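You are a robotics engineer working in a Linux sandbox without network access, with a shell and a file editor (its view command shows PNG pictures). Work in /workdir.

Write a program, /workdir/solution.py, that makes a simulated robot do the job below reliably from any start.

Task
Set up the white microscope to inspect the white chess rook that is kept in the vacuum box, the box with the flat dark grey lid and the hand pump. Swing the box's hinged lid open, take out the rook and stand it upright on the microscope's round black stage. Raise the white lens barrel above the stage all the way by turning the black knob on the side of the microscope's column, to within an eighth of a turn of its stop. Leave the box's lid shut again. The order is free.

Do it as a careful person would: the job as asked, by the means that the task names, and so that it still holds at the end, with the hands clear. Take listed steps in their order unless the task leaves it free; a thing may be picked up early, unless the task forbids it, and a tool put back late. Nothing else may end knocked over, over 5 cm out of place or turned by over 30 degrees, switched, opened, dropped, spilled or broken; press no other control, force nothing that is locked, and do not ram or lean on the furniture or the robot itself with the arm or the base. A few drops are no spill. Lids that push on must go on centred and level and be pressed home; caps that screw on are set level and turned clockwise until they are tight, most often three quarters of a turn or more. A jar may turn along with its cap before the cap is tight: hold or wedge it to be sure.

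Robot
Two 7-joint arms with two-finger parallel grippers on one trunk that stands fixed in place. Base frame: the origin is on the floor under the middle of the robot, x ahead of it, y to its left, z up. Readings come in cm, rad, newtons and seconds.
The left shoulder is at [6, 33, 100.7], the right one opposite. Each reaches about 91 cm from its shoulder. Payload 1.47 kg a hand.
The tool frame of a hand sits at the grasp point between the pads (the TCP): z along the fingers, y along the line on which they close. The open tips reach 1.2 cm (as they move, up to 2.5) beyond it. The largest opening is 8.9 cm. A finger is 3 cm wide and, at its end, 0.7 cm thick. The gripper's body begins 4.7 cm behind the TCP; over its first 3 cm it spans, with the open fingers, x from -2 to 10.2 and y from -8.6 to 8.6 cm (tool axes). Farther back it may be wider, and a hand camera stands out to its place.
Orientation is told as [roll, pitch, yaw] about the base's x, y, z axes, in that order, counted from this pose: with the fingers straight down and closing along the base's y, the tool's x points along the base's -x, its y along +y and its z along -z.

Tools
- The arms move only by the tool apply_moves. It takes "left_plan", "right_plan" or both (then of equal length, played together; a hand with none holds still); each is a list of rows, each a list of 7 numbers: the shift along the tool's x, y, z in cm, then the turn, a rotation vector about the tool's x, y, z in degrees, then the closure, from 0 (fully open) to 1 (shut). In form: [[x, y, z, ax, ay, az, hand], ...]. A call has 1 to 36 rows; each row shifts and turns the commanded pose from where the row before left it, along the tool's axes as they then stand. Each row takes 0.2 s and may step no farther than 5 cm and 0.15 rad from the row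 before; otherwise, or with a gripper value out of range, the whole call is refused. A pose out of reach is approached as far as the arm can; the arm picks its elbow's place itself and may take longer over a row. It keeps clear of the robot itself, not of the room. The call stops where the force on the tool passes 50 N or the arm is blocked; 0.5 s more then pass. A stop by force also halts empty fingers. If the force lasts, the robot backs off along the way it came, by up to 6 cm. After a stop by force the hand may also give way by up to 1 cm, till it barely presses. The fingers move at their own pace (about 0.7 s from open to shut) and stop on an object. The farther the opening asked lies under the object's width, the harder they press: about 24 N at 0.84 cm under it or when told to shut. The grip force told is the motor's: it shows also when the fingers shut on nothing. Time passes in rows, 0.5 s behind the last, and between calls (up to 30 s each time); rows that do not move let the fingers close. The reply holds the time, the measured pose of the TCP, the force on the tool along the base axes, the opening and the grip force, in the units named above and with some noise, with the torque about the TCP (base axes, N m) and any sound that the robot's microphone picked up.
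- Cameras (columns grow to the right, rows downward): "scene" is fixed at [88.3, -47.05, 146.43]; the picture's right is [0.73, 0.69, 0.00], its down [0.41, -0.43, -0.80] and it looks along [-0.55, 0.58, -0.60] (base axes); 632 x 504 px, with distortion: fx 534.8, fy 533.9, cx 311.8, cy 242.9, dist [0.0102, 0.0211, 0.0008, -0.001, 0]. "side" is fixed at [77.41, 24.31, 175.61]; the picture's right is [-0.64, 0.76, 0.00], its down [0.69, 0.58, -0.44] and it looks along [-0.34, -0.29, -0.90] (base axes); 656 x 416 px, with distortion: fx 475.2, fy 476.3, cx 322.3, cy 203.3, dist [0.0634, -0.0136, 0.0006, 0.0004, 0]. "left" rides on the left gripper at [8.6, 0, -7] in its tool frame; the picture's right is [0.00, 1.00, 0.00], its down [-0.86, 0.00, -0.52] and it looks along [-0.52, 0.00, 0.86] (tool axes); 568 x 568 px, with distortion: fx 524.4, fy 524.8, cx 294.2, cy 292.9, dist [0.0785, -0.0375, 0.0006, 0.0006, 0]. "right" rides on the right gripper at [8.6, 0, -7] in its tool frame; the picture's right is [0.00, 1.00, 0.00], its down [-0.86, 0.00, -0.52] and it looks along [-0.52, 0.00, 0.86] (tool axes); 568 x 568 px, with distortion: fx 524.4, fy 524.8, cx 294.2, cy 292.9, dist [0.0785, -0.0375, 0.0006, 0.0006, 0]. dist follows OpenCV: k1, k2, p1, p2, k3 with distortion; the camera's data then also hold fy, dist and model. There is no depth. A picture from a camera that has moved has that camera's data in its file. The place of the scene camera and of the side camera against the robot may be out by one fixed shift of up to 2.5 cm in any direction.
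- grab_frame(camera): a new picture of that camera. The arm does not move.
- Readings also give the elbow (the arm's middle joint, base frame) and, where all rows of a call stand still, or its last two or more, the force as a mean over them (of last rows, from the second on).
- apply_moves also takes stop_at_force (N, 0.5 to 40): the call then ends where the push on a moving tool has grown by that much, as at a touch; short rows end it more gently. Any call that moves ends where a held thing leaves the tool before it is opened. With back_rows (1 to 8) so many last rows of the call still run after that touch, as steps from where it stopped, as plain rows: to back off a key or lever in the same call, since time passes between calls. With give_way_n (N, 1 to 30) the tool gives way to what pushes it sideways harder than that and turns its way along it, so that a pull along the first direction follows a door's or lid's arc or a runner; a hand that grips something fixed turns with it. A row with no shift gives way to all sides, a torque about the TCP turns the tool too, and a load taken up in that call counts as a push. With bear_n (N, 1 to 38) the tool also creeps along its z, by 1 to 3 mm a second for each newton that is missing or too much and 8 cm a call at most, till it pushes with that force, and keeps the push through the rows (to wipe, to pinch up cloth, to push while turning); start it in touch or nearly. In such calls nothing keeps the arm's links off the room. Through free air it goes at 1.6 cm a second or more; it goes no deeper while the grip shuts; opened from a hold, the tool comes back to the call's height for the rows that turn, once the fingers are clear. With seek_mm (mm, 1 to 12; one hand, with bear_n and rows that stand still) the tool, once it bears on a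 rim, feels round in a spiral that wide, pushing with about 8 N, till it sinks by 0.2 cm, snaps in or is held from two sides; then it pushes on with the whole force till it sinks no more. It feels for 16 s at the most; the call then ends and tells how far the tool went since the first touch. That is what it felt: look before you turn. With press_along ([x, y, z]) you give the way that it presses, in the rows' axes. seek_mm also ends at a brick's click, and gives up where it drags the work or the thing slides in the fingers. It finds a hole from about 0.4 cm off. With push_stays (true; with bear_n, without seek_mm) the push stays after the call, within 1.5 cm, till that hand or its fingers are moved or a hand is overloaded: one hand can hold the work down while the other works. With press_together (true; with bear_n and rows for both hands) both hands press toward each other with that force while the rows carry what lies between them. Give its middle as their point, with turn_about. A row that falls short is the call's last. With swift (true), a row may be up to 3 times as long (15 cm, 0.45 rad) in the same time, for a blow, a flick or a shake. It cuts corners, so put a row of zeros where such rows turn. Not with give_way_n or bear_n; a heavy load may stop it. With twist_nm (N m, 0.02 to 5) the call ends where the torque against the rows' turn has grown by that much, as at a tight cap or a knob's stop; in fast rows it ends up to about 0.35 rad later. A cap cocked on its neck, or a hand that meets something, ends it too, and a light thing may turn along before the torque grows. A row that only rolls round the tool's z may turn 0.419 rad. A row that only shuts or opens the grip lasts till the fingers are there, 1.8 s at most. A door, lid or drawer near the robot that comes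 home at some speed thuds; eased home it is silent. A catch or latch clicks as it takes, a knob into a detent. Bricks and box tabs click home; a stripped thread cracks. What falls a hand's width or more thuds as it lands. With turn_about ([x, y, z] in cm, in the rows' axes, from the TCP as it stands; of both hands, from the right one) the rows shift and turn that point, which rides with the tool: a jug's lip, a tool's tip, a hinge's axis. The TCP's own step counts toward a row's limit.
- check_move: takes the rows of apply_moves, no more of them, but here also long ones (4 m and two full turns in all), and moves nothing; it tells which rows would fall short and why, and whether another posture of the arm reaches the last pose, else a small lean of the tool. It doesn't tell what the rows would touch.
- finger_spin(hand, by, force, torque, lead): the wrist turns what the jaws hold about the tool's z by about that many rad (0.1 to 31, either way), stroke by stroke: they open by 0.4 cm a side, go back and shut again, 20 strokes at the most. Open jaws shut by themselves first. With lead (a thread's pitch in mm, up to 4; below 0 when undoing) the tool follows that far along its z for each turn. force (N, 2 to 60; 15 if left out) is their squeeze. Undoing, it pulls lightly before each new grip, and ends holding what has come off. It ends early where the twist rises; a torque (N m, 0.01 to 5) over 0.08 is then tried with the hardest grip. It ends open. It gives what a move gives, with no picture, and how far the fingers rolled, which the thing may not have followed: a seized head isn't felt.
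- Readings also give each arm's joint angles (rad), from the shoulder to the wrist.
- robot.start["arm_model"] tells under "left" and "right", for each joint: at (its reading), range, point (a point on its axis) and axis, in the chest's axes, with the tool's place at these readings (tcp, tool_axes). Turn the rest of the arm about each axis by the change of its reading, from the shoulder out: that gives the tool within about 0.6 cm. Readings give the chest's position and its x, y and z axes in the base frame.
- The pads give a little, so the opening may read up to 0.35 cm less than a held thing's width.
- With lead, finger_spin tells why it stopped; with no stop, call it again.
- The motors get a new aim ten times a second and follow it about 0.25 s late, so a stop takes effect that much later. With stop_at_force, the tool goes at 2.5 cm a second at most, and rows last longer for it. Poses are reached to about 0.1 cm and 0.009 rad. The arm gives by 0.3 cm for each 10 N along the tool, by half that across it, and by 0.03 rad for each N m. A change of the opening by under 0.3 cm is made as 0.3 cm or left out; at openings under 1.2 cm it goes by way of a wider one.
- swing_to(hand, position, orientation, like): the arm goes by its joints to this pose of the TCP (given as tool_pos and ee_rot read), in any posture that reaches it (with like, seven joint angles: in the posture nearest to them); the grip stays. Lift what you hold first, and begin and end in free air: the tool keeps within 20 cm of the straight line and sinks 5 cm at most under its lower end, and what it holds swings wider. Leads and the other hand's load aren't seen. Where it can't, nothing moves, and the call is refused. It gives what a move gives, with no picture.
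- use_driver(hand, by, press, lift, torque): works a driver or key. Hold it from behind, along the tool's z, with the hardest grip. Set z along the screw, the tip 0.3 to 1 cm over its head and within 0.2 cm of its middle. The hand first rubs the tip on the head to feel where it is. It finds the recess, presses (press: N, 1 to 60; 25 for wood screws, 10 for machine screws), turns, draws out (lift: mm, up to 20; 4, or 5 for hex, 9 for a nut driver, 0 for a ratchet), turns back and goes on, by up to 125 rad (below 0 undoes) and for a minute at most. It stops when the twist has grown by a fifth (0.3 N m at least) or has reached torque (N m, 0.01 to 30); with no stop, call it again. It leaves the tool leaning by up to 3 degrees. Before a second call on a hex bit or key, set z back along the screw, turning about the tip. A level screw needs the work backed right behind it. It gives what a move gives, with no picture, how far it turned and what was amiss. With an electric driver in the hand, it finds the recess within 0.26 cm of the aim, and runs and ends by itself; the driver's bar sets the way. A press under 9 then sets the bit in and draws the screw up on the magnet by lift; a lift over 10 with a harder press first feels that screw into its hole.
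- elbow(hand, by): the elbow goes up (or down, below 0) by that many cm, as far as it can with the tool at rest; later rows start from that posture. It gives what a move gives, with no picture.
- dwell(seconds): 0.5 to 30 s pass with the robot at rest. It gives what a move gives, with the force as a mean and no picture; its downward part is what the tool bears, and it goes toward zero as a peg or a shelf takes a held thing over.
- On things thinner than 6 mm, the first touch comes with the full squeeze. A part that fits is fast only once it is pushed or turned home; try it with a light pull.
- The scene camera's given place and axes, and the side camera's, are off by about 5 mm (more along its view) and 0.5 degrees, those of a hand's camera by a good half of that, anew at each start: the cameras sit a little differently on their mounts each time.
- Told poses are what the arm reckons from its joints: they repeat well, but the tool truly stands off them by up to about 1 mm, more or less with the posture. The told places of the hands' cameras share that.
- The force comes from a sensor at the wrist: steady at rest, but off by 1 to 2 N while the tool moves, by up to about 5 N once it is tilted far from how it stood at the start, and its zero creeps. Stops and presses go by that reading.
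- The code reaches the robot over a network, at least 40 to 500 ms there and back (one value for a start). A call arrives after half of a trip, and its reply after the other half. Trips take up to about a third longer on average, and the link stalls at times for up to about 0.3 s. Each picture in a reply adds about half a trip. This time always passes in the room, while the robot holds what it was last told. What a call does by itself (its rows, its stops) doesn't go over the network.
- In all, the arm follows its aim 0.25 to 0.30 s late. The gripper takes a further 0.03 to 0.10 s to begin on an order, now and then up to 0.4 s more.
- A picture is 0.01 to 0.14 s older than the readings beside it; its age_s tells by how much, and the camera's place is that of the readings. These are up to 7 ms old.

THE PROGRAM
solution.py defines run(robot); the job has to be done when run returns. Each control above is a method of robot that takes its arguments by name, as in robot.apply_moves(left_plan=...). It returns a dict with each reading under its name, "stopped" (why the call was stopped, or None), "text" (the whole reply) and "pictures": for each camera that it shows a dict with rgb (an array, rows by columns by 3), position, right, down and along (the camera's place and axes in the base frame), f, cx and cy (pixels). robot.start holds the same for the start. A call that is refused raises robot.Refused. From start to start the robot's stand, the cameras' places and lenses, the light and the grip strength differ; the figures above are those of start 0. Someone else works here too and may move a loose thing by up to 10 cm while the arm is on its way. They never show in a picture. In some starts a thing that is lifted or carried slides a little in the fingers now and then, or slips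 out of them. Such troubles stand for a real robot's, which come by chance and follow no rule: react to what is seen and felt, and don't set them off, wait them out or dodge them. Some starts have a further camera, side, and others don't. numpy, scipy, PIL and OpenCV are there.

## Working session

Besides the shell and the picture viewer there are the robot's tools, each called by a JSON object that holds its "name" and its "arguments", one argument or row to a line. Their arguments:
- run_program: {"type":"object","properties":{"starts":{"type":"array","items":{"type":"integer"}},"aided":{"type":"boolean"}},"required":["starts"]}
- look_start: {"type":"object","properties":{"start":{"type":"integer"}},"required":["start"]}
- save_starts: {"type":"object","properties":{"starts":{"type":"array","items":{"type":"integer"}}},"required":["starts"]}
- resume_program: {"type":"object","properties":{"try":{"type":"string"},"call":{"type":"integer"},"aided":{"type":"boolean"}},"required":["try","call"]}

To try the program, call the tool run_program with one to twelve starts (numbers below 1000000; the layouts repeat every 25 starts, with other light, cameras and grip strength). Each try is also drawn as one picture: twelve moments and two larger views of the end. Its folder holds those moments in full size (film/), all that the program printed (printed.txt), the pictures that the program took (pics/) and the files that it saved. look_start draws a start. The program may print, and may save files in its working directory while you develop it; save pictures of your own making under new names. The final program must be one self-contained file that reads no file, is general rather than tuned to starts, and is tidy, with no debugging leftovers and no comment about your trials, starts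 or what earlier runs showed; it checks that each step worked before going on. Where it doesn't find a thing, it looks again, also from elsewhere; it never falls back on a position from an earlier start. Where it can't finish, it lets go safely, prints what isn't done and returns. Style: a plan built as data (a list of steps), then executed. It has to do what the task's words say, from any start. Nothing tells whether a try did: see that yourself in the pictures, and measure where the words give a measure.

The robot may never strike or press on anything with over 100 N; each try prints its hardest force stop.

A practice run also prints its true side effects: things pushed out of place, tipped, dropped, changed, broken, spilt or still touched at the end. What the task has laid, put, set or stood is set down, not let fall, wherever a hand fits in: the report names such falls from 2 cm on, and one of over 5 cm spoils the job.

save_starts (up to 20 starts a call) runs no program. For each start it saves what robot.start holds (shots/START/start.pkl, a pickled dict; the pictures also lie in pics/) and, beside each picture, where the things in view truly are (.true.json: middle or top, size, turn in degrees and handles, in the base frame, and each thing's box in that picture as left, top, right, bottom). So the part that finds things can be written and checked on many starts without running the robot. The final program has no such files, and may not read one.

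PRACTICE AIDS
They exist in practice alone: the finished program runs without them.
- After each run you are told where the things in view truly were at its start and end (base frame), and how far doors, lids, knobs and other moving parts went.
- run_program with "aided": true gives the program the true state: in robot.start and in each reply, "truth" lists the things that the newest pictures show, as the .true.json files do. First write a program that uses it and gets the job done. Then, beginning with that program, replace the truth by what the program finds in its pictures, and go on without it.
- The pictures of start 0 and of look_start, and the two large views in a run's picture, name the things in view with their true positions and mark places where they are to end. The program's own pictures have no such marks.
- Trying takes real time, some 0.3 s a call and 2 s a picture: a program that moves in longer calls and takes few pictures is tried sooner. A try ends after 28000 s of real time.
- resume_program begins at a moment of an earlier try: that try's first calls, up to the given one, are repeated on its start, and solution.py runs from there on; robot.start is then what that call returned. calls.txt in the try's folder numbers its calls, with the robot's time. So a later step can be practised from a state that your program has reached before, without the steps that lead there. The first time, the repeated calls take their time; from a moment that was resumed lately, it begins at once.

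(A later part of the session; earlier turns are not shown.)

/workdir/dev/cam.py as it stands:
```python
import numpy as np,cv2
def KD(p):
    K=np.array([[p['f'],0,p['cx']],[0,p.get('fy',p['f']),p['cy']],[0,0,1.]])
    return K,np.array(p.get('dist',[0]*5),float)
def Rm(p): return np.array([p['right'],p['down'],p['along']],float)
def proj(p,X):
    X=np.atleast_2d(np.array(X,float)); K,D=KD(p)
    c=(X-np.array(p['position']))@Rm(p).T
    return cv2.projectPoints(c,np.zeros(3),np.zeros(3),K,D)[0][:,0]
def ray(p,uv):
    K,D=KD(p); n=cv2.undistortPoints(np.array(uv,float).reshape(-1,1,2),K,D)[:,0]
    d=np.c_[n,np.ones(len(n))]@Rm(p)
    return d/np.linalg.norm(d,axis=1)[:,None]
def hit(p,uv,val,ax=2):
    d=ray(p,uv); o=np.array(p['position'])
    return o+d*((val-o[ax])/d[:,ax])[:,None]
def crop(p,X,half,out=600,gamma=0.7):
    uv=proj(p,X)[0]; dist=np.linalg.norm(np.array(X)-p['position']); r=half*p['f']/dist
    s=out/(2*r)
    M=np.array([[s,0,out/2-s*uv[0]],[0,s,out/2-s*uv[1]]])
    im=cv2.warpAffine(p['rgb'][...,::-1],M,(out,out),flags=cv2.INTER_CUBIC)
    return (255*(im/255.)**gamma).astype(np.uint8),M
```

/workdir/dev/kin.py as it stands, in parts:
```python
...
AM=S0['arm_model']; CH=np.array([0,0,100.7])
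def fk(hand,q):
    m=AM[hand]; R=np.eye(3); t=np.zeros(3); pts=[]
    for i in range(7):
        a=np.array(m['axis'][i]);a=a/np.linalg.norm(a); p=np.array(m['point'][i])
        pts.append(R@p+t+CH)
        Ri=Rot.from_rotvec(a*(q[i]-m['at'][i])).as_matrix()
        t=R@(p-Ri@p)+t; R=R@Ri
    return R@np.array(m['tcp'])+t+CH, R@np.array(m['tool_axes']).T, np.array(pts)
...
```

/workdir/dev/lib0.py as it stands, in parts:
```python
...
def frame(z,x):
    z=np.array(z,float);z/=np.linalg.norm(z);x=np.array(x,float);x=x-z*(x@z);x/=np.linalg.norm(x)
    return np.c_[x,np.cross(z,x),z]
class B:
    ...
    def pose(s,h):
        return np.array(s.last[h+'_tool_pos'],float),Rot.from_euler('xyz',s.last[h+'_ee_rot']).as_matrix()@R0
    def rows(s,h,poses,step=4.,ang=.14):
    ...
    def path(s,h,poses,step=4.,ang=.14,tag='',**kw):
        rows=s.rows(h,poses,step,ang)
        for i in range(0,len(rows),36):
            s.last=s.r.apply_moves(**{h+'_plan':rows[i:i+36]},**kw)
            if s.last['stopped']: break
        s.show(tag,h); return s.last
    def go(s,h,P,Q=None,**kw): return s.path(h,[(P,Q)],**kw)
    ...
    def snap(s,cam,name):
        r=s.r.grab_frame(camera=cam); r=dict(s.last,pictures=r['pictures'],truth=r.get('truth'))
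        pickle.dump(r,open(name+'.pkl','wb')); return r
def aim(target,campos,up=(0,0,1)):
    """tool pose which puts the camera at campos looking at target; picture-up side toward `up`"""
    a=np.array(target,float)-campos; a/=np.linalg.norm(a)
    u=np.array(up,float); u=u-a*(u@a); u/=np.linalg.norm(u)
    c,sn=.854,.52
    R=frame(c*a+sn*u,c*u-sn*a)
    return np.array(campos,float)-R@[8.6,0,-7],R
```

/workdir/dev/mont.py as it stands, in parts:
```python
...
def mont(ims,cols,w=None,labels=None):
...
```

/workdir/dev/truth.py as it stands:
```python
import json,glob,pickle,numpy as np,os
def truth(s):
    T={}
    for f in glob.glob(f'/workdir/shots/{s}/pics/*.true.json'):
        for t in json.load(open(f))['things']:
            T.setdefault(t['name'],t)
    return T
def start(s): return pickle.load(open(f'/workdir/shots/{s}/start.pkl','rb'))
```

{"name": "run_program", "arguments": {
  "starts": [0],
  "aided": true
}}

```text
start 0: the program ran to its end; ended at 23 s after 19 calls; force stops 0; side effects: none; picture: runs/004_start0/film.png
truly, at the start (base frame, cm): vacuum box lid middle [63.8, -17.5, 84.7], turned to -0.0 degrees (shut 0.0, open 100.0); microscope stage top [52.5, 30.0, 77.0], turned -90.0 degrees; microscope focus knob middle [63.0, 25.3, 89.0], turned to 300.0 degrees (shut 0.0, open 300.0); microscope head middle [54.2, 30.0, 88.6], slid to 3.6 (shut 0.0, open 3.7)
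truly, at the end (base frame, cm): vacuum box lid middle [63.8, -17.5, 84.7], turned to -0.0 degrees (shut 0.0, open 100.0); microscope stage top [52.5, 30.0, 77.0], turned -90.0 degrees; microscope focus knob middle [63.0, 25.3, 89.0], turned to 300.0 degrees (shut 0.0, open 300.0); vacuum box vent button middle [55.5, -33.7, 79.4], slid to -0.0 (shut 0.0, open 0.3); microscope head middle [54.2, 30.0, 88.6], slid to 3.6 (shut 0.0, open 3.7); vacuum pump handle middle [71.0, -34.0, 90.0], slid to -0.0 (shut 0.0, open 7.0); vacuum box middle [64.0, -21.0, 80.5], turned -90.0 degrees; microscope middle [54.0, 30.0, 92.7], turned -90.0 degrees; microscope power switch middle [44.9, 22.8, 78.3], turned to -24.0 degrees (shut -24.0, open 24.0)
truly, parts that move: vacuum box lid turns from 0 (shut) to 100 (open) degrees: -0 at the start, -0 to -0 on the way, -0 at the end; microscope focus knob turns from 0 (shut) to 300 (open) degrees: 300 at the start, 300 to 300 on the way, 300 at the end; microscope head slides from 0 (shut) to 37 (open) mm: 36 at the start, 36 to 36 on the way, 36 at the end; vacuum box vent button slides from 0 (shut) to 3 (open) mm: -0 at the start, -0 to -0 on the way, -0 at the end; vacuum pump handle slides from 0 (shut) to 70 (open) mm: -0 at the start, -0 to -0 on the way, -0 at the end; microscope power switch turns from -24 (shut) to 24 (open) degrees: -24 at the start, -24 to -24 on the way, -24 at the end
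 t 1.5 right [42.0, -15.03, 110.04] [0.002, 0.0, -0.002] F [0.0, 0.0, -0.1] T [0.0, 0.0, 0.0] w 8.87 0.0 q [ 1.01 -0.29 -0.46  1.92 -0.12  1.48 -2.56]  
 t 4.8 left [45.05, 12.06, 125.03] [0.004, 0.002, 1.571] F [0.3, 0.0, -0.4] T [0.01, 0.04, 0.0] w 8.87 0.1 q [ 0.76  0.1  -0.31  1.07  0.04  1.97 -1.1 ]  
 t 8.4 left [39.99, 18.36, 122.49] [-3.122, 1.209, -1.552] F [-2.0, -1.9, -0.5] T [-0.08, 0.1, 0.13] w 8.87 0.0 q [ 0.92 -0.68 -1.02  2.47  1.4   1.45 -2.07]  
grip t 10.6 right [41.99, -14.98, 110.03] [0.002, -0.002, -0.002] F [-0.1, 0.1, -0.1] T [-0.02, -0.01, 0.0] w 4.45 0.1 q [ 1.01 -0.29 -0.45  1.92 -0.13  1.48 -2.56]  
grip t 12.6 right [41.99, -14.98, 110.03] [0.002, -0.002, -0.002] F [0.0, 0.1, -0.3] T [-0.02, -0.01, -0.01] w 2.21 0.1 q [ 1.01 -0.29 -0.45  1.92 -0.13  1.48 -2.56]  
grip t 14.4 right [41.99, -14.98, 110.03] [0.002, -0.002, -0.002] F [-0.3, 0.2, -0.3] T [-0.02, -0.04, 0.0] w 0.0 17.9 q [ 1.01 -0.29 -0.45  1.92 -0.13  1.48 -2.56]  
 t 18.4 right [42.03, -14.98, 110.01] [-0.002, -0.002, -1.569] F [0.1, 0.2, -0.2] T [-0.02, 0.01, 0.0] w 0.0 18.8 q [ 0.78 -0.26 -0.27  1.92 -0.07  1.48 -1.04]  
grip t 20.7 right [42.02, -14.98, 110.02] [-0.001, -0.002, -1.567] F [0.1, 0.0, 0.0] T [0.01, 0.01, 0.01] w 4.49 0.0 q [ 0.78 -0.26 -0.27  1.92 -0.07  1.48 -1.05]  
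grip t 22.5 right [42.02, -14.98, 110.02] [-0.001, -0.002, -1.567] F [0.0, -0.1, -0.1] T [0.02, -0.01, 0.01] w 8.87 0.0 q [ 0.78 -0.26 -0.27  1.92 -0.07  1.48 -1.05]
```

```bash
cd /workdir; cat > dev/gridview.py <<'EOF'
import sys,pickle; sys.path.insert(0,'/workdir/dev')
from cam import *; from mont import mont
from scipy.spatial.transform import Rotation as Rot
def ld(f): return pickle.load(open(f,'rb'))
def pose(r,h): return np.array(r[h+'_tool_pos'],float),Rot.from_euler('xyz',r[h+'_ee_rot']).as_matrix()@np.diag([-1.,1,-1])
def ortho(p,o,u,v,ur,vr,s=20,gamma=.6,grid=1,lab=2):
    U,V=np.meshgrid(np.arange(ur[0],ur[1],1/s),np.arange(vr[0],vr[1],1/s))
    X=np.array(o)+U[...,None]*np.array(u)+V[...,None]*np.array(v)
    uv=proj(p,X.reshape(-1,3)).reshape(*U.shape,2).astype(np.float32)
    im=cv2.remap(np.ascontiguousarray(p['rgb'][...,::-1]),uv[...,0],uv[...,1],cv2.INTER_CUBIC)
    im=(255*(im/255.)**gamma).astype(np.uint8)
    if grid:
        for a in np.arange(np.ceil(ur[0]),ur[1],grid):
            for b in np.arange(np.ceil(vr[0]),vr[1],grid):
                cv2.circle(im,(int(round((a-ur[0])*s)),int(round((b-vr[0])*s))),2 if(a==0 or b==0) else 1,(0,0,255) if (a%5==0 or b%5==0) else (0,255,255),-1)
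        for a in np.arange(np.ceil(ur[0]/lab)*lab,ur[1],lab): cv2.putText(im,'%g'%a,(int((a-ur[0])*s)-6,12),0,.4,(255,255,0),1)
        for b in np.arange(np.ceil(vr[0]/lab)*lab,vr[1],lab): cv2.putText(im,'%g'%b,(2,int((b-vr[0])*s)+4),0,.4,(255,255,0),1)
    return im
EOF
python3 -c "
import sys; sys.path.insert(0,'dev')
from gridview import *
ims=[]
for n in ['g_side_open','g_side_shut','g_front_open','g_front_half','g_front_shut']:
    r=ld('runs/004_start0/%s.pkl'%n); P,R=pose(r,'right'); p=r['pictures']['left']
    ims.append(ortho(p,P,R[:,0] if 'side' in n else R[:,1],R[:,2],(-11,15) if 'side' in n else (-13,13),(-28,4),19))
ims.append(mont([cv2.resize(ld('runs/004_start0/self_%s.pkl'%n)['pictures']['right']['rgb'][...,::-1],(247,247)) for n in ['open','half','75','shut']],2))
cv2.imwrite('view/a.png',mont(ims,3))
"

```

```text
(no output)
```

View /workdir/view/a.png

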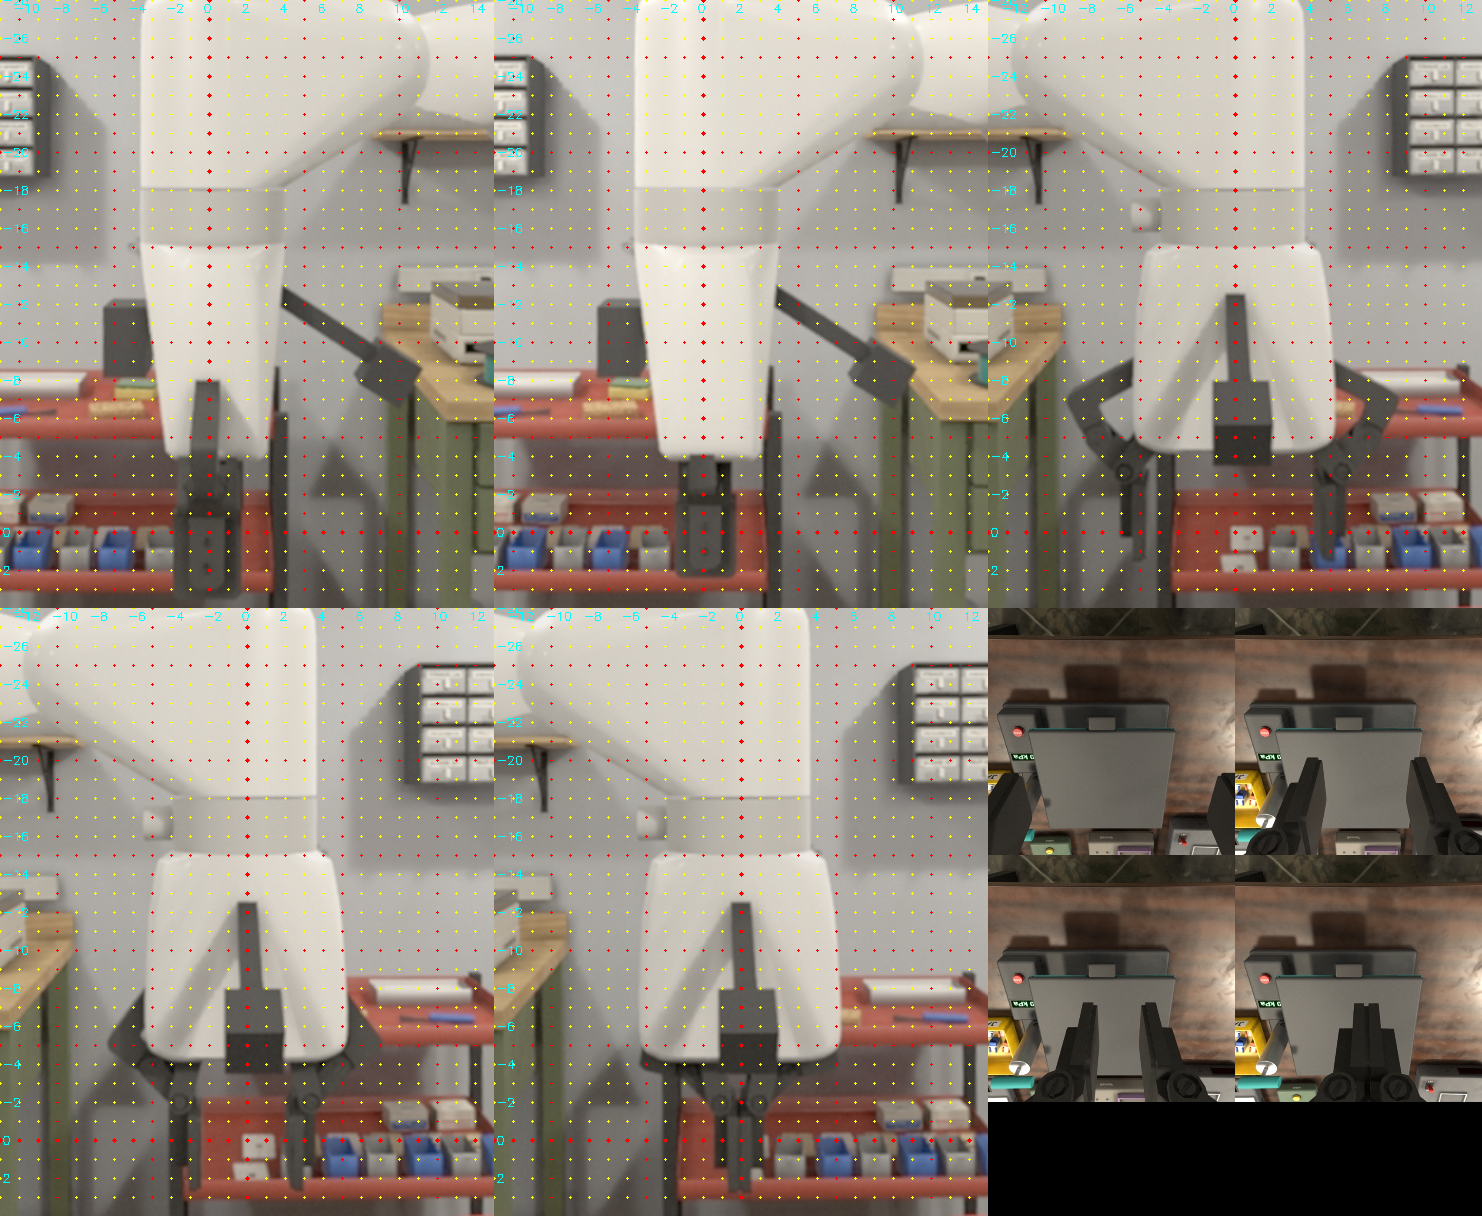

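```bash
cd /workdir; python3 -c "
import sys; sys.path.insert(0,'dev')
from gridview import *
from truth import *
ims=[]
r=ld('runs/004_start0/self_open.pkl'); p=r['pictures']['right']
ims.append(ortho(p,[64,-17.5,85.1],[0,1,0],[1,0,0],(-20,14),(-17,14),23))
s=8;p=start(s)['pictures']['left'];T=truth(s)
ims.append(ortho(p,T['microscope stage']['top'],[0,1,0],[1,0,0],(-14,14),(-13,18),23,gamma=1.5))
s=7;p=start(s)['pictures']['scene'];T=truth(s)
ims.append(ortho(p,T['microscope stage']['top'],[1,0,0],[0,0,-1],(-14,18),(-36,5),18,gamma=1))
s=5;p=start(s)['pictures']['scene'];T=truth(s)
c=np.array(T['resin rook']['centre']);c[2]=75.6
a=c-p['position'];a[2]=0;a/=np.linalg.norm(a)
ims.append(ortho(p,c,[a[1],-a[0],0],[0,0,-1],(-6,6),(-8,3),60,gamma=.6))
cv2.imwrite('view/a.png',mont(ims,2))
"

```

```text
(no output)
```

View /workdir/view/a.png

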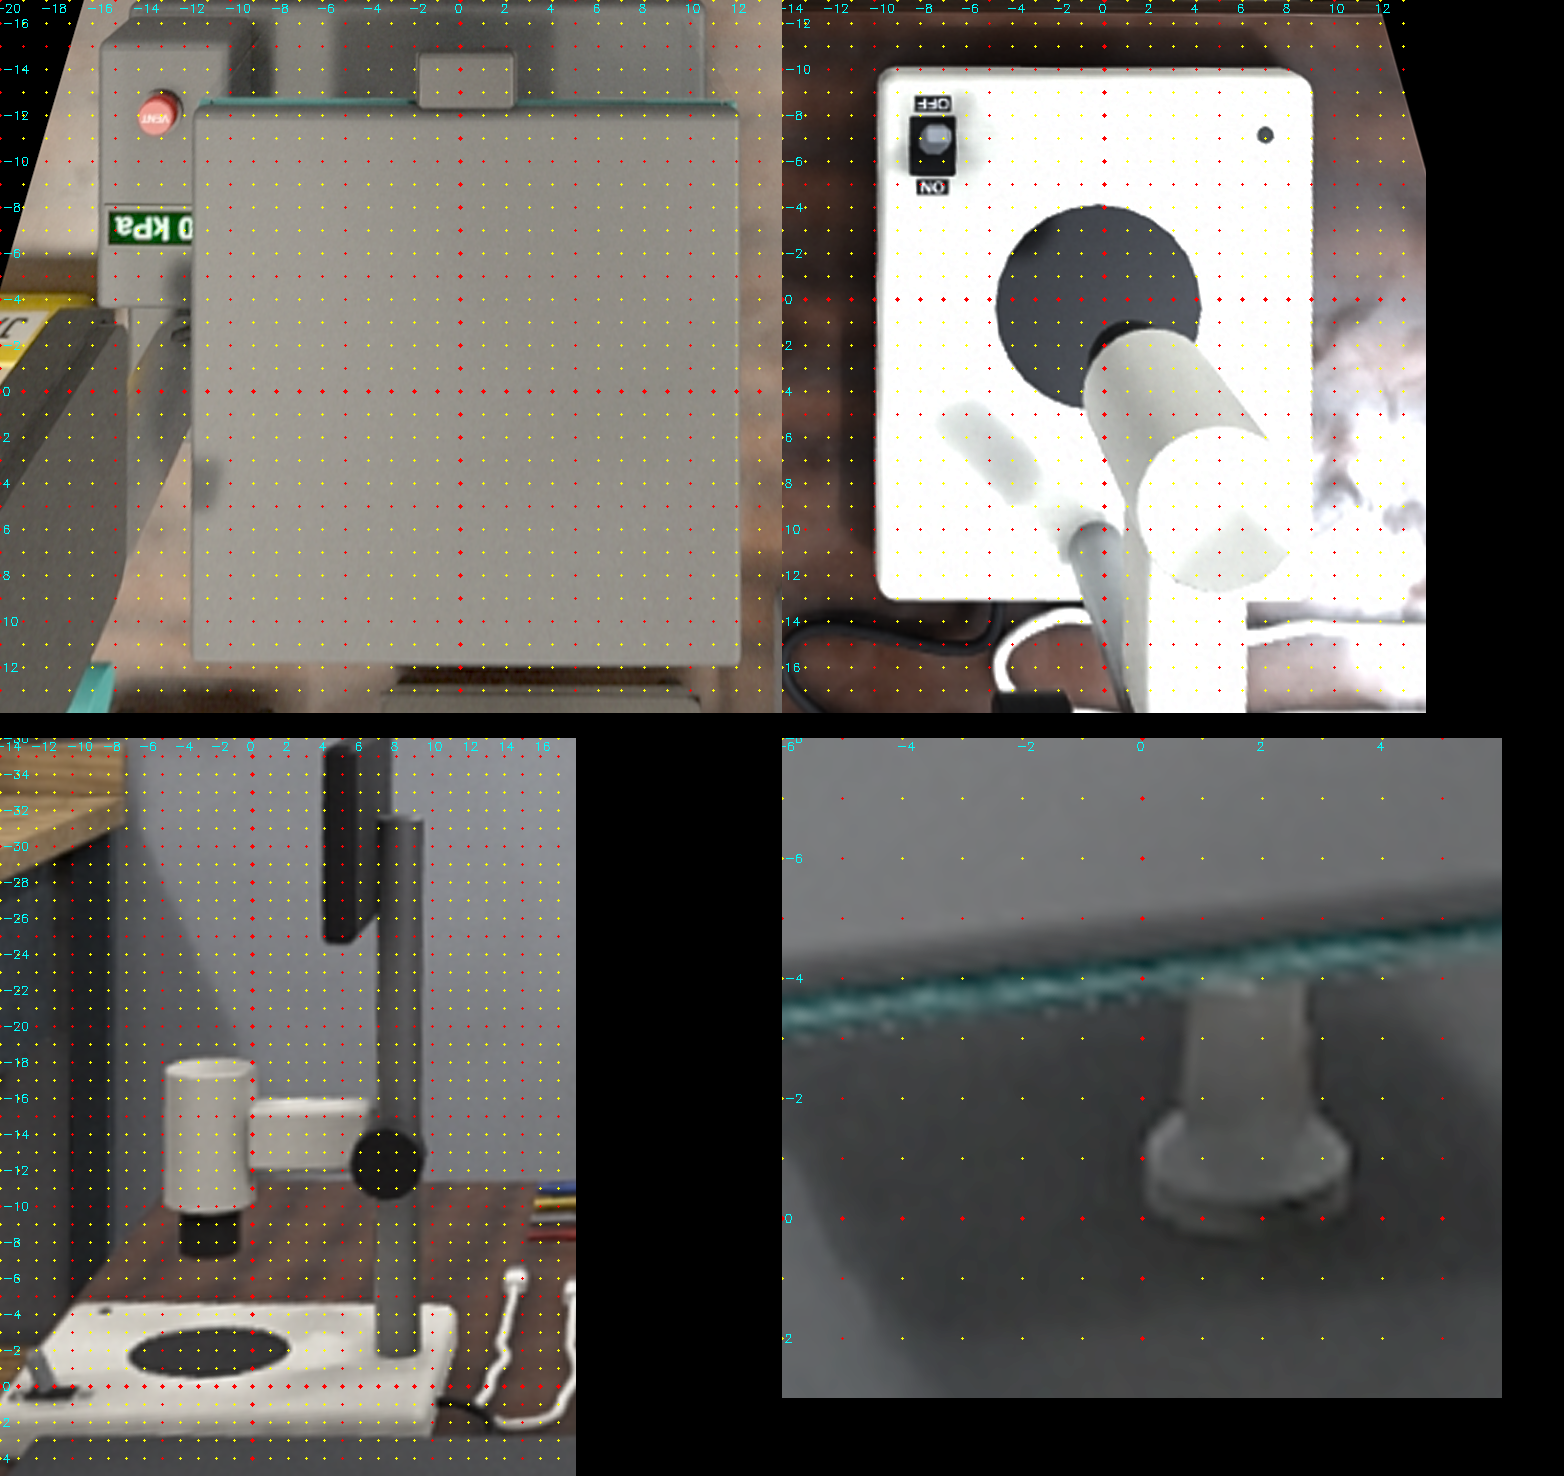

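```bash
cd /workdir; cat >> dev/lib0.py <<'EOF'
def tr(r,name):
    for t in r.get('truth') or []:
        if t['name']==name: return t
def cage(piv,phi,gap=3.5,back=0.):
    pitch=np.interp(phi,[0,100],[38,60]); dd=np.interp(phi,[8,25],[1.8,3.7])
    z=np.array([np.cos(d(pitch)),0,-np.sin(d(pitch))]); up=np.array([np.sin(d(pitch)),0,np.cos(d(pitch))])
    u=np.array([np.cos(d(phi)),0,-np.sin(d(phi))])
    E=piv-26.4*u
    L=E+dd*(z if phi<pitch else u)
    return L+up*gap/2-(2.45+back)*z, frame(z,[0,1,0])
EOF
cat dev/lib0.py > solution.py; cat >> solution.py <<'EOF'
def run(robot):
    b=B(robot); h='right'
    lid=tr(robot.start,'vacuum box lid'); piv=np.array(lid['pivot']); piv[1]=lid['centre'][1]
    b.go('left',[35,30,125],frame([0,0,-1],[-1,0,0]))
    b.g[h]=1-3.5/8.9
    b.go(h,[piv[0]-25,piv[1],112],frame([0,0,-1],[0,1,0]))
    P,Q=cage(piv,-1.2,back=6)
    b.go(h,P,Q); b.snap(h,'tab_pre')
    b.go(h,*cage(piv,-1.2),stop_at_force=8); b.snap(h,'tab_in')
    for a0,a1 in[(0,5),(5,25),(25,45),(45,70),(70,88),(88,98),(98,101)]:
        r=b.path(h,[cage(piv,a) for a in np.linspace(a0,a1,int((a1-a0)/3)+2)[1:]],tag=str(a1))
        print('   lid',tr(r,'vacuum box lid')['now'],[l for l in r['text'].split('\n') if 'sound' in l])
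    b.snap(h,'open')
    r=b.go(h,*cage(piv,99,back=8)); print('   lid',tr(r,'vacuum box lid')['now'])
    c=piv+[-12,0,-6]
    for i,(cp,up) in enumerate([([-18,0,32],[-1,0,0]),([-10,10,22],[0,1,0]),([-14,14,16],[0,0,-1])]):
        P,Q=aim(c,c+cp,up)
        if i<2:
            r=b.go(h,P,Q); r=b.snap(h,'rook%d'%i); print(tr(r,'resin rook'))
    b.go(h,c+[0,0,12],frame([0,0,-1],[0,1,0])); b.snap(h,'rook_above')
    b.snap('scene','scene_open')
    print('   lid',tr(r,'vacuum box lid')['now'])
EOF
```

```text
(no output)
```

{"name": "run_program", "arguments": {
  "starts": [1,0],
  "aided": true
}}

```text
start 1: the program ran to its end; ended at 34 s after 22 calls; force stops 0; side effects: none; picture: runs/005_start1/film.png
truly, at the start (base frame, cm): vacuum box lid middle [58.8, -27.5, 84.7], turned to -0.0 degrees (shut 0.0, open 100.0); resin rook middle [59.0, -27.5, 78.2], turned -90.0 degrees; microscope stage top [47.5, 20.0, 77.0], turned -90.0 degrees; microscope focus knob middle [58.0, 15.3, 89.0], turned to 300.0 degrees (shut 0.0, open 300.0); microscope head middle [49.2, 20.0, 88.6], slid to 3.6 (shut 0.0, open 3.7)
truly, at the end (base frame, cm): vacuum box lid middle [73.5, -27.5, 96.4], turned to 100.0 degrees (shut 0.0, open 100.0); resin rook middle [59.1, -27.5, 78.2], turned -90.0 degrees; microscope stage top [47.5, 20.0, 77.0], turned -90.0 degrees; microscope focus knob middle [58.0, 15.3, 89.0], turned to 300.0 degrees (shut 0.0, open 300.0); vacuum box middle [59.1, -31.0, 80.5], turned -90.0 degrees; vacuum pump handle middle [66.0, -44.0, 90.0], slid to -0.0 (shut 0.0, open 7.0); vacuum box vent button middle [50.5, -43.7, 79.4], slid to -0.0 (shut 0.0, open 0.3); keystone jack middle [66.6, -52.0, 75.5], turned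 -98.0 degrees; keystone jack middle [71.8, -52.2, 75.5], turned -108.0 degrees; keystone jack middle [66.7, -55.1, 75.5], turned -107.0 degrees; insert press power switch middle [83.4, -7.8, 79.5], turned to -24.0 degrees (shut -24.0, open 24.0); keystone jack middle [71.6, -55.5, 75.5], turned -97.0 degrees; jacks bin middle [71.5, -56.0, 76.2], turned -90.0 degrees; keystone jack middle [67.1, -58.8, 75.5], turned -114.0 degrees; pack charger middle [93.0, -24.0, 77.0], turned -90.0 degrees; keystone jack middle [72.0, -59.1, 75.5], turned -65.0 degrees
truly, parts that move: vacuum box lid turns from 0 (shut) to 100 (open) degrees: -0 at the start, -0 to 100 on the way, 100 at the end; microscope focus knob turns from 0 (shut) to 300 (open) degrees: 300 at the start, 300 to 300 on the way, 300 at the end; microscope head slides from 0 (shut) to 37 (open) mm: 36 at the start, 36 to 36 on the way, 36 at the end; vacuum pump handle slides from 0 (shut) to 70 (open) mm: -0 at the start, -0 to -0 on the way, -0 at the end; vacuum box vent button slides from 0 (shut) to 3 (open) mm: -0 at the start, -0 to -0 on the way, -0 at the end; microscope power switch turns from -24 (shut) to 24 (open) degrees: -24 at the start, -24 to -24 on the way, -24 at the end; insert press power switch turns from -24 (shut) to 24 (open) degrees: -24 at the start, -24 to -24 on the way, -24 at the end; insert press handle slides from 0 (shut) to 62 (open) mm: -0 at the start, -0 to -0 on the way, -0 at the end
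8  1.55 -1.26]  
 t 7.5 right [40.52, -27.45, 89.32] [0.91, -0.002, -1.567] F [-0.2, -1.3, 0.6] T [0.12, 0.04, 0.16] w 3.47 0.1 q [ 0.47 -0.62 -0.48  2.97 -2.31  0.29  0.58]  
 t 10.7 right [45.17, -27.57, 85.71] [0.908, -0.004, -1.569] F [0.0, -1.2, 0.2] T [0.1, 0.02, 0.15] w 3.47 0.1 q [ 0.78 -0.3  -0.71  2.79 -2.62  0.4   0.98]  
5 t 12.0 right [45.15, -27.5, 88.36] [0.885, 0.002, -1.576] F [-2.6, -1.6, -1.2] T [0.11, 0.05, 0.2] w 3.56 1.8 q [ 0.66 -0.38 -0.62  2.79 -2.43  0.3   0.76]  
   lid 4.7 []
25 t 14.1 right [49.28, -27.5, 96.07] [0.812, 0.005, -1.568] F [-0.3, -1.5, -1.4] T [0.09, -0.06, 0.12] w 3.53 0.3 q [ 0.27 -0.39 -0.33  2.7  -1.5   0.06 -0.18]  
   lid 25.2 []
45 t 16.3 right [54.46, -27.51, 103.37] [0.738, -0.004, -1.576] F [-1.0, -1.2, -0.3] T [0.1, 0.06, 0.07] w 3.53 0.4 q [ 0.61 -0.41 -0.5   2.5  -0.79  0.35 -0.84]  
   lid 45.4 []
70 t 18.8 right [63.17, -27.42, 108.69] [0.635, -0.001, -1.569] F [-0.5, -0.7, -0.1] T [0.13, 0.0, 0.09] w 3.53 0.2 q [ 0.85 -0.14 -0.71  2.07 -0.3   0.56 -1.25]  
   lid 70.1 []
88 t 20.8 right [70.39, -27.56, 110.13] [0.574, 0.002, -1.567] F [0.2, -1.1, 0.4] T [0.12, 0.04, 0.09] w 3.47 0.0 q [ 0.77  0.21 -0.74  1.69  0.15  0.72 -1.58]  
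   lid 88.0 []
98 t 22.3 right [74.4, -27.39, 109.85] [0.531, 0.002, -1.573] F [0.0, -0.6, 0.7] T [0.08, 0.04, 0.05] w 3.47 0.1 q [ 0.67  0.42 -0.73  1.44  0.33  0.87 -1.66]  
   lid 97.8 []
101 t 23.4 right [75.36, -27.58, 109.72] [0.517, 0.002, -1.573] F [-6.5, 0.0, 1.2] T [0.05, 0.18, 0.04] w 3.6 2.7 q [ 0.62  0.47 -0.71  1.36  0.36  0.91 -1.68]  
   lid 100.0 []
 t 25.0 right [70.97, -27.51, 116.72] [0.538, -0.002, -1.566] F [0.1, -0.8, 0.3] T [0.1, 0.03, 0.06] w 3.47 0.0 q [ 0.72  0.28 -0.75  1.4   0.21  0.99 -1.61]  
   lid 100.0
 t 28.2 right [49.32, -27.41, 103.15] [0.0, 0.038, -0.004] F [0.0, 0.2, 0.0] T [-0.04, -0.01, 0.0] w 3.47 0.1 q [ 0.74 -0.13 -0.57  1.97 -0.07  1.32 -2.95]  
{'name': 'resin rook', 'centre': [59.1, -27.5, 78.2], 'size': [3.1, 3.1, 5.2], 'yaw': -90.0, 'tilt': 0, 'foot_top_z': [75.6, 80.8]}
 t 31.5 right [52.38, -25.01, 92.85] [0.426, 0.134, -1.506] F [0.1, -0.5, 0.2] T [0.07, 0.03, 0.04] w 3.47 0.2 q [ 0.58 -0.2  -0.43  2.53  0.03  0.36 -1.49]  
{'name': 'resin rook', 'centre': [59.1, -27.5, 78.2], 'size': [3.1, 3.1, 5.2], 'yaw': -90.0, 'tilt': 0, 'foot_top_z': [75.6, 80.8]}
 t 33.3 right [59.03, -27.5, 90.44] [0.006, 0.002, -1.569] F [0.0, 0.0, 0.1] T [-0.01, 0.0, 0.01] w 3.47 0.0 q [ 0.53  0.29 -0.47  1.89  0.16  0.99 -1.58]  
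   lid 100.0

start 0: the program ran to its end; ended at 36 s after 22 calls; force stops 0; side effects: none; picture: runs/005_start0/film.png
truly, at the start (base frame, cm): vacuum box lid middle [63.8, -17.5, 84.7], turned to -0.0 degrees (shut 0.0, open 100.0); microscope stage top [52.5, 30.0, 77.0], turned -90.0 degrees; microscope focus knob middle [63.0, 25.3, 89.0], turned to 300.0 degrees (shut 0.0, open 300.0); microscope head middle [54.2, 30.0, 88.6], slid to 3.6 (shut 0.0, open 3.7)
truly, at the end (base frame, cm): vacuum box lid middle [78.5, -17.5, 96.4], turned to 100.0 degrees (shut 0.0, open 100.0); resin rook middle [64.1, -17.5, 78.2], turned -90.0 degrees; microscope stage top [52.5, 30.0, 77.0], turned -90.0 degrees; microscope focus knob middle [63.0, 25.3, 89.0], turned to 300.0 degrees (shut 0.0, open 300.0); vacuum box middle [64.1, -21.0, 80.5], turned -90.0 degrees; vacuum pump handle middle [71.0, -34.0, 90.0], slid to -0.0 (shut 0.0, open 7.0); vacuum box vent button middle [55.5, -33.7, 79.4], slid to -0.0 (shut 0.0, open 0.3); keystone jack middle [71.6, -42.0, 75.5], turned -98.0 degrees; keystone jack middle [76.8, -42.2, 75.5], turned -108.0 degrees; keystone jack middle [71.7, -45.1, 75.5], turned -107.0 degrees; insert press power switch middle [88.4, 2.2, 79.5], turned to -24.0 degrees (shut -24.0, open 24.0); keystone jack middle [76.6, -45.4, 75.5], turned -97.0 degrees; jacks bin middle [76.5, -46.0, 76.2], turned -90.0 degrees; keystone jack middle [72.1, -48.7, 75.5], turned -114.0 degrees; pack charger middle [98.0, -14.0, 77.0], turned -90.0 degrees; keystone jack middle [77.0, -49.1, 75.5], turned -65.0 degrees
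truly, parts that move: vacuum box lid turns from 0 (shut) to 100 (open) degrees: -0 at the start, -0 to 100 on the way, 100 at the end; microscope focus knob turns from 0 (shut) to 300 (open) degrees: 300 at the start, 300 to 300 on the way, 300 at the end; microscope head slides from 0 (shut) to 37 (open) mm: 36 at the start, 36 to 36 on the way, 36 at the end; vacuum pump handle slides from 0 (shut) to 70 (open) mm: -0 at the start, -0 to -0 on the way, -0 at the end; vacuum box vent button slides from 0 (shut) to 3 (open) mm: -0 at the start, -0 to -0 on the way, -0 at the end; microscope power switch turns from -24 (shut) to 24 (open) degrees: -24 at the start, -24 to -24 on the way, -24 at the end; insert press power switch turns from -24 (shut) to 24 (open) degrees: -24 at the start, -24 to -24 on the way, -24 at the end; insert press handle slides from 0 (shut) to 62 (open) mm: -0 at the start, -0 to -0 on the way, -0 at the end
t [45.43, -17.44, 89.27] [0.906, 0.004, -1.567] F [-0.7, 0.3, -0.4] T [-0.04, -0.11, -0.04] w 3.47 0.1 q [ 0.35 -0.25  0.06  2.71 -2.08  0.35  0.81]  
 t 10.8 right [50.2, -17.52, 85.62] [0.911, -0.004, -1.571] F [-0.4, 0.4, 0.0] T [-0.04, -0.04, -0.05] w 3.47 0.2 q [ 0.35  0.    0.03  2.55 -2.3   0.41  1.01]  
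5 t 12.2 right [50.21, -17.51, 88.47] [0.89, 0.004, -1.571] F [-2.2, 1.3, -2.0] T [-0.02, -0.11, -0.06] w 3.54 1.1 q [ 0.33 -0.08  0.02  2.54 -2.16  0.32  0.84]  
   lid 5.1 []
25 t 14.3 right [54.28, -17.56, 95.95] [0.811, -0.002, -1.573] F [-0.8, 0.4, -2.5] T [-0.01, -0.21, -0.04] w 3.54 0.3 q [ 0.27 -0.15 -0.02  2.46 -1.4   0.19  0.01]  
   lid 25.0 []
45 t 16.5 right [59.46, -17.36, 103.36] [0.731, 0.0, -1.573] F [-1.6, 0.1, -0.8] T [0.02, -0.04, -0.02] w 3.54 1.0 q [ 0.43 -0.12 -0.13  2.27 -0.65  0.35 -0.73]  
   lid 45.2 []
70 t 19.0 right [68.1, -17.5, 108.67] [0.639, 0.002, -1.568] F [-0.9, 0.1, -0.8] T [0.01, -0.09, -0.02] w 3.47 0.4 q [ 0.42  0.13 -0.15  1.81 -0.25  0.61 -1.13]  
   lid 69.7 []
88 t 21.5 right [75.43, -17.48, 110.23] [0.573, -0.004, -1.568] F [-0.1, -0.3, -0.1] T [0.05, -0.04, 0.02] w 3.47 0.1 q [ 0.35  0.42 -0.13  1.33 -0.11  0.84 -1.27]  
   lid 88.1 []
98 t 23.3 right [79.42, -17.45, 109.91] [0.532, -0.002, -1.569] F [-0.4, -0.1, -0.2] T [0.03, -0.08, 0.0] w 3.47 0.1 q [ 0.3   0.64 -0.1   0.97 -0.07  1.01 -1.32]  
   lid 97.9 []
101 t 24.4 right [80.35, -17.5, 109.64] [0.52, 0.003, -1.571] F [-6.1, -0.4, 0.3] T [-0.02, 0.13, -0.08] w 3.6 2.2 q [ 0.28  0.72 -0.1   0.85 -0.05  1.07 -1.33]  
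   lid 100.0 []
 t 26.3 right [76.08, -17.46, 116.74] [0.527, 0.0, -1.578] F [0.1, 0.6, -0.2] T [-0.08, -0.01, -0.05] w 3.47 0.1 q [ 0.31  0.56 -0.1   0.9  -0.08  1.17 -1.31]  
   lid 100.0
 t 29.5 right [54.36, -17.69, 103.12] [-0.002, 0.029, 0.007] F [0.2, 0.2, -0.2] T [-0.02, 0.03, 0.0] w 3.47 0.1 q [ 0.16  0.12  0.16  1.71 -0.01  1.34 -2.83]  
{'name': 'resin rook', 'centre': [64.1, -17.5, 78.2], 'size': [3.1, 3.1, 5.2], 'yaw': -90.0, 'tilt': 0, 'foot_top_z': [75.6, 80.8]}
 t 32.9 right [57.38, -14.84, 92.81] [0.426, 0.145, -1.51] F [-0.2, 0.3, -0.1] T [-0.04, -0.04, -0.01] w 3.47 0.0 q [ 0.2   0.05  0.13  2.28  0.02  0.36 -1.28]  
{'name': 'resin rook', 'centre': [64.1, -17.5, 78.2], 'size': [3.1, 3.1, 5.2], 'yaw': -90.0, 'tilt': 0, 'foot_top_z': [75.6, 80.8]}
 t 34.9 right [64.04, -17.53, 90.44] [0.002, -0.002, -1.569] F [0.3, -0.1, 0.4] T [0.0, 0.03, -0.01] w 3.47 0.0 q [ 0.23  0.49  0.04  1.56 -0.02  1.09 -1.3 ]  
   lid 100.0
```

```bash
cd /workdir; python3 -c "
import sys; sys.path.insert(0,'dev')
from gridview import *
ims=[]
for n in ['tab_pre','open','rook0','rook1','rook_above']:
    r=ld('runs/005_start0/%s.pkl'%n); ims.append(r['pictures']['right']['rgb'][...,::-1])
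r=ld('runs/005_start0/rook1.pkl');p=r['pictures']['right']
c=np.array([64.1,-17.5,75.6]);a=c-p['position'];a[2]=0;a/=np.linalg.norm(a)
ims.append(ortho(p,c,[a[1],-a[0],0],[0,0,-1],(-5,5),(-8,2),56,gamma=1))
cv2.imwrite('view/a.png',mont(ims,3,500))
"

```

```text
(no output)
```

View /workdir/view/a.png

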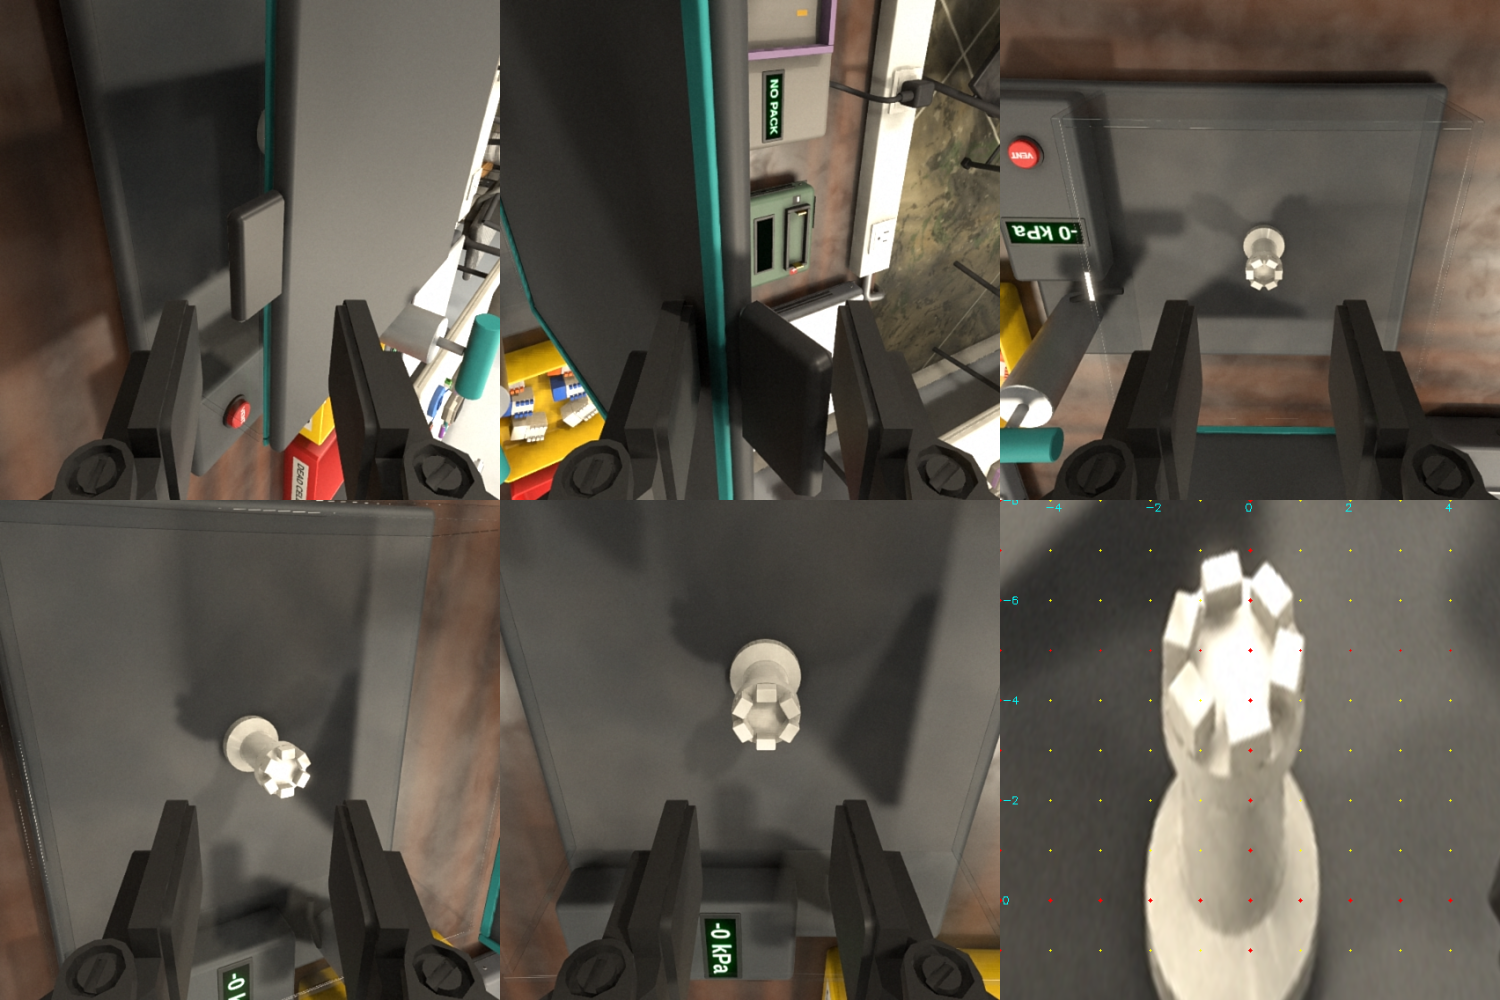

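```bash
cd /workdir; cat >> dev/kin.py <<'EOF'
def best(hand,p,R,seeds,show=''):
    m=AM[hand]; lo,hi=np.array(m['range']).T; out=[]
    for q0 in seeds:
        def f(q):
            P,Q,pts=fk(hand,q)
            return np.r_[P-p,20*Rot.from_matrix(R.T@Q).as_rotvec(),.05*((2*q-lo-hi)/(hi-lo))**4,.002*(pts[3,2]-135)]
        r=least_squares(f,np.clip(q0,lo+.03,hi-.03),bounds=(lo+.02,hi-.02))
        if np.linalg.norm(r.fun[:6])<.2: out.append((r.cost,r.x))
    out.sort(key=lambda t:t[0]); seen=[]
    for c,q in out:
        if any(np.abs(q-s).max()<.5 for s in seen): continue
        seen.append(q); pts=fk(hand,q)[2]
        print(f'{show:22s}',np.round(q,2),'elbow',np.round(pts[3]),'wrist',np.round(pts[4]))
    if not out: print(show,'none')
EOF
python3 -c "
import sys; sys.path.insert(0,'dev')
from kin import *
np.set_printoptions(suppress=True,linewidth=200)
d=np.radians
def side(az,th=78): return frame([np.sin(d(th))*np.cos(d(az)),np.sin(d(th))*np.sin(d(az)),-np.cos(d(th))],[0,0,1])
for dx,dy in [(0,0),(-5,-10)]:
    o=np.array([dx,dy,0.]); print(dx,dy)
    sr=[np.array([.5,.7,0,1.8,2.2,1.2,-2.3])]
    for az in (45,60,75): best('right',o+[52,12,77],side(az),sr,'R spot %d'%az)
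    for az in (90,105): best('right',o+[52.5,30,80],side(az),sr,'R stage %d'%az)
    best('right',o+[63,25,89],side(90,90),sr,'R knob')
    sl=[np.array([.8,-.7,0,1.8,2.2,1.2,q]) for q in(-2,1)]+[np.array([.8,-.7,0,1.8,-2.2,1.2,q]) for q in(-2,1)]
    for az in (0,30,60): best('left',o+[52,10,77],side(az),sl,'L spot %d'%az)
    for az in (0,90,105): best('left',o+[52.5,30,80],side(az),sl,'L stage %d'%az)
"

```

```text
0 0
R spot 45 none
R spot 60              [ 1.1   0.8  -0.43  2.08  2.8   1.15 -2.74] elbow [ 19. -12. 118.] wrist [38. -6. 89.]
R spot 75              [ 0.91  0.82 -0.37  1.99  2.41  1.25 -2.69] elbow [ 23. -15. 117.] wrist [43. -9. 89.]
R stage 90             [ 0.81  1.08 -0.07  1.3   2.06  0.93 -2.43] elbow [ 26. -13. 110.] wrist [48.  7. 91.]
R stage 105            [ 0.69  1.24  0.01  1.01  1.67  1.1  -2.23] elbow [ 29. -14. 105.] wrist [53.  6. 90.]
R knob                 [ 0.58  1.15 -0.    1.05  1.94  1.12 -2.29] elbow [ 30. -17. 108.] wrist [57.  0. 94.]
L spot 0               [ 0.05  0.71  0.63  2.48 -2.55  1.53  2.78] elbow [ 28.  29. 120.] wrist [29. 13. 89.]
L spot 0               [ 1.67  0.88 -0.84  2.37 -2.2   0.79 -2.86] elbow [  7.   8. 117.] wrist [29.  8. 89.]
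L spot 0               [ 1.21  1.13 -0.34  2.29  0.92 -1.24  0.39] elbow [ 18.   7. 109.] wrist [26. 13. 75.]
L spot 0               [-0.71  1.51  1.03  2.53  3.03  1.78  1.99] elbow [ 31.  49. 100.] wrist [29. 17. 85.]
L spot 30              [ 0.78  0.72  0.13  2.12 -1.69  1.4   2.82] elbow [ 22.  16. 119.] wrist [31.  1. 89.]
L spot 30              [ 1.2   1.23 -0.23  1.7   1.74 -1.17 -0.26] elbow [ 18.   6. 106.] wrist [31. -5. 75.]
L spot 30              [-0.39  1.91  1.23  2.24  3.03  2.4   1.88] elbow [33. 39. 89.] wrist [28.  4. 84.]
L spot 60              [ 1.12  0.97 -0.26  1.65 -0.97  1.45  2.57] elbow [ 19.   9. 113.] wrist [37. -8. 88.]
L stage 0              [ 1.39  0.78 -0.98  2.71 -2.79  1.14 -2.52] elbow [ 14.  11. 119.] wrist [30. 26. 91.]
L stage 0              [ 1.88 -0.89 -2.13  2.74  2.93  1.28  2.38] elbow [ 18.  55. 117.] wrist [30. 35. 91.]
L stage 90             [ 0.84  0.87 -0.36  1.77 -0.81  1.49  2.55] elbow [ 24.  15. 116.] wrist [48.  7. 91.]
L stage 105            [ 0.72  1.   -0.32  1.49 -0.65  1.72  2.52] elbow [ 28.  16. 112.] wrist [54.  7. 91.]
-5 -10
R spot 45              [ 0.85  0.57 -0.17  2.48  3.03  1.26 -3.03] elbow [ 20. -18. 123.] wrist [ 31. -13.  90.]
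R spot 60              [ 1.14  0.69 -0.57  2.45  2.73  1.42 -2.78] elbow [ 18. -14. 120.] wrist [ 33. -16.  89.]
R spot 75              [ 0.98  0.74 -0.58  2.33  2.35  1.52 -2.76] elbow [ 21. -15. 119.] wrist [ 38. -19.  89.]
R stage 90             [ 0.89  0.81 -0.25  1.83  2.17  1.19 -2.6 ] elbow [ 23. -15. 117.] wrist [44. -3. 92.]
R stage 105            [ 0.64  0.91 -0.05  1.62  1.76  1.23 -2.51] elbow [ 27. -17. 115.] wrist [49. -3. 91.]
R knob                 [ 0.53  0.83 -0.1   1.63  1.98  1.34 -2.49] elbow [ 28. -21. 117.] wrist [ 53. -10.  95.]
L spot 0               [ 0.45  0.74  0.58  2.33 -2.24  1.56  2.78] elbow [ 25.  20. 119.] wrist [24.  3. 89.]
L spot 0               [ 1.42  1.14 -0.27  2.06  1.27 -1.14  0.11] elbow [ 12.   5. 108.] wrist [21.  1. 75.]
L spot 0               [ 2.19  1.42 -1.2   2.22 -1.58  0.18 -3.03] elbow [ -7.   6. 103.] wrist [24. -1. 90.]
L spot 0               [-0.38  1.72  1.11  2.41  3.03  2.04  1.9 ] elbow [34. 39. 94.] wrist [23.  7. 84.]
L spot 30              [ 1.31  0.83 -0.21  1.91 -1.31  1.29  2.69] elbow [ 13.   9. 117.] wrist [26. -8. 89.]
L spot 30              [ 1.33  1.38 -0.24  1.26  2.   -1.31 -0.57] elbow [ 14.   4. 101.] wrist [ 27. -16.  76.]
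L spot 30              [-0.01  2.    1.36  2.01  3.03  2.54  1.87] elbow [32. 28. 88.] wrist [23. -6. 84.]
L spot 60              [ 1.24  1.12 -0.22  1.33 -0.84  1.66  2.48] elbow [ 16.   6. 109.] wrist [ 32. -17.  88.]
L stage 0              [-1.31 -0.77  2.14  2.71 -2.39  0.9  -2.65] elbow [  4.  10. 120.] wrist [25. 16. 92.]
L stage 0              [-0.41  0.52  0.83  2.83 -2.74  1.55  2.81] elbow [ 24.  37. 124.] wrist [25. 22. 92.]
L stage 0              [-1.03  1.15  1.01  2.85  3.03  1.67  2.17] elbow [ 24.  55. 110.] wrist [24. 26. 89.]
L stage 90             [ 1.06  0.93 -0.38  1.66 -0.61  1.64  2.55] elbow [ 21.  11. 114.] wrist [43. -3. 91.]
L stage 105            [ 0.93  1.06 -0.36  1.39 -0.47  1.86  2.54] elbow [ 24.  12. 111.] wrist [49. -3. 91.]
```

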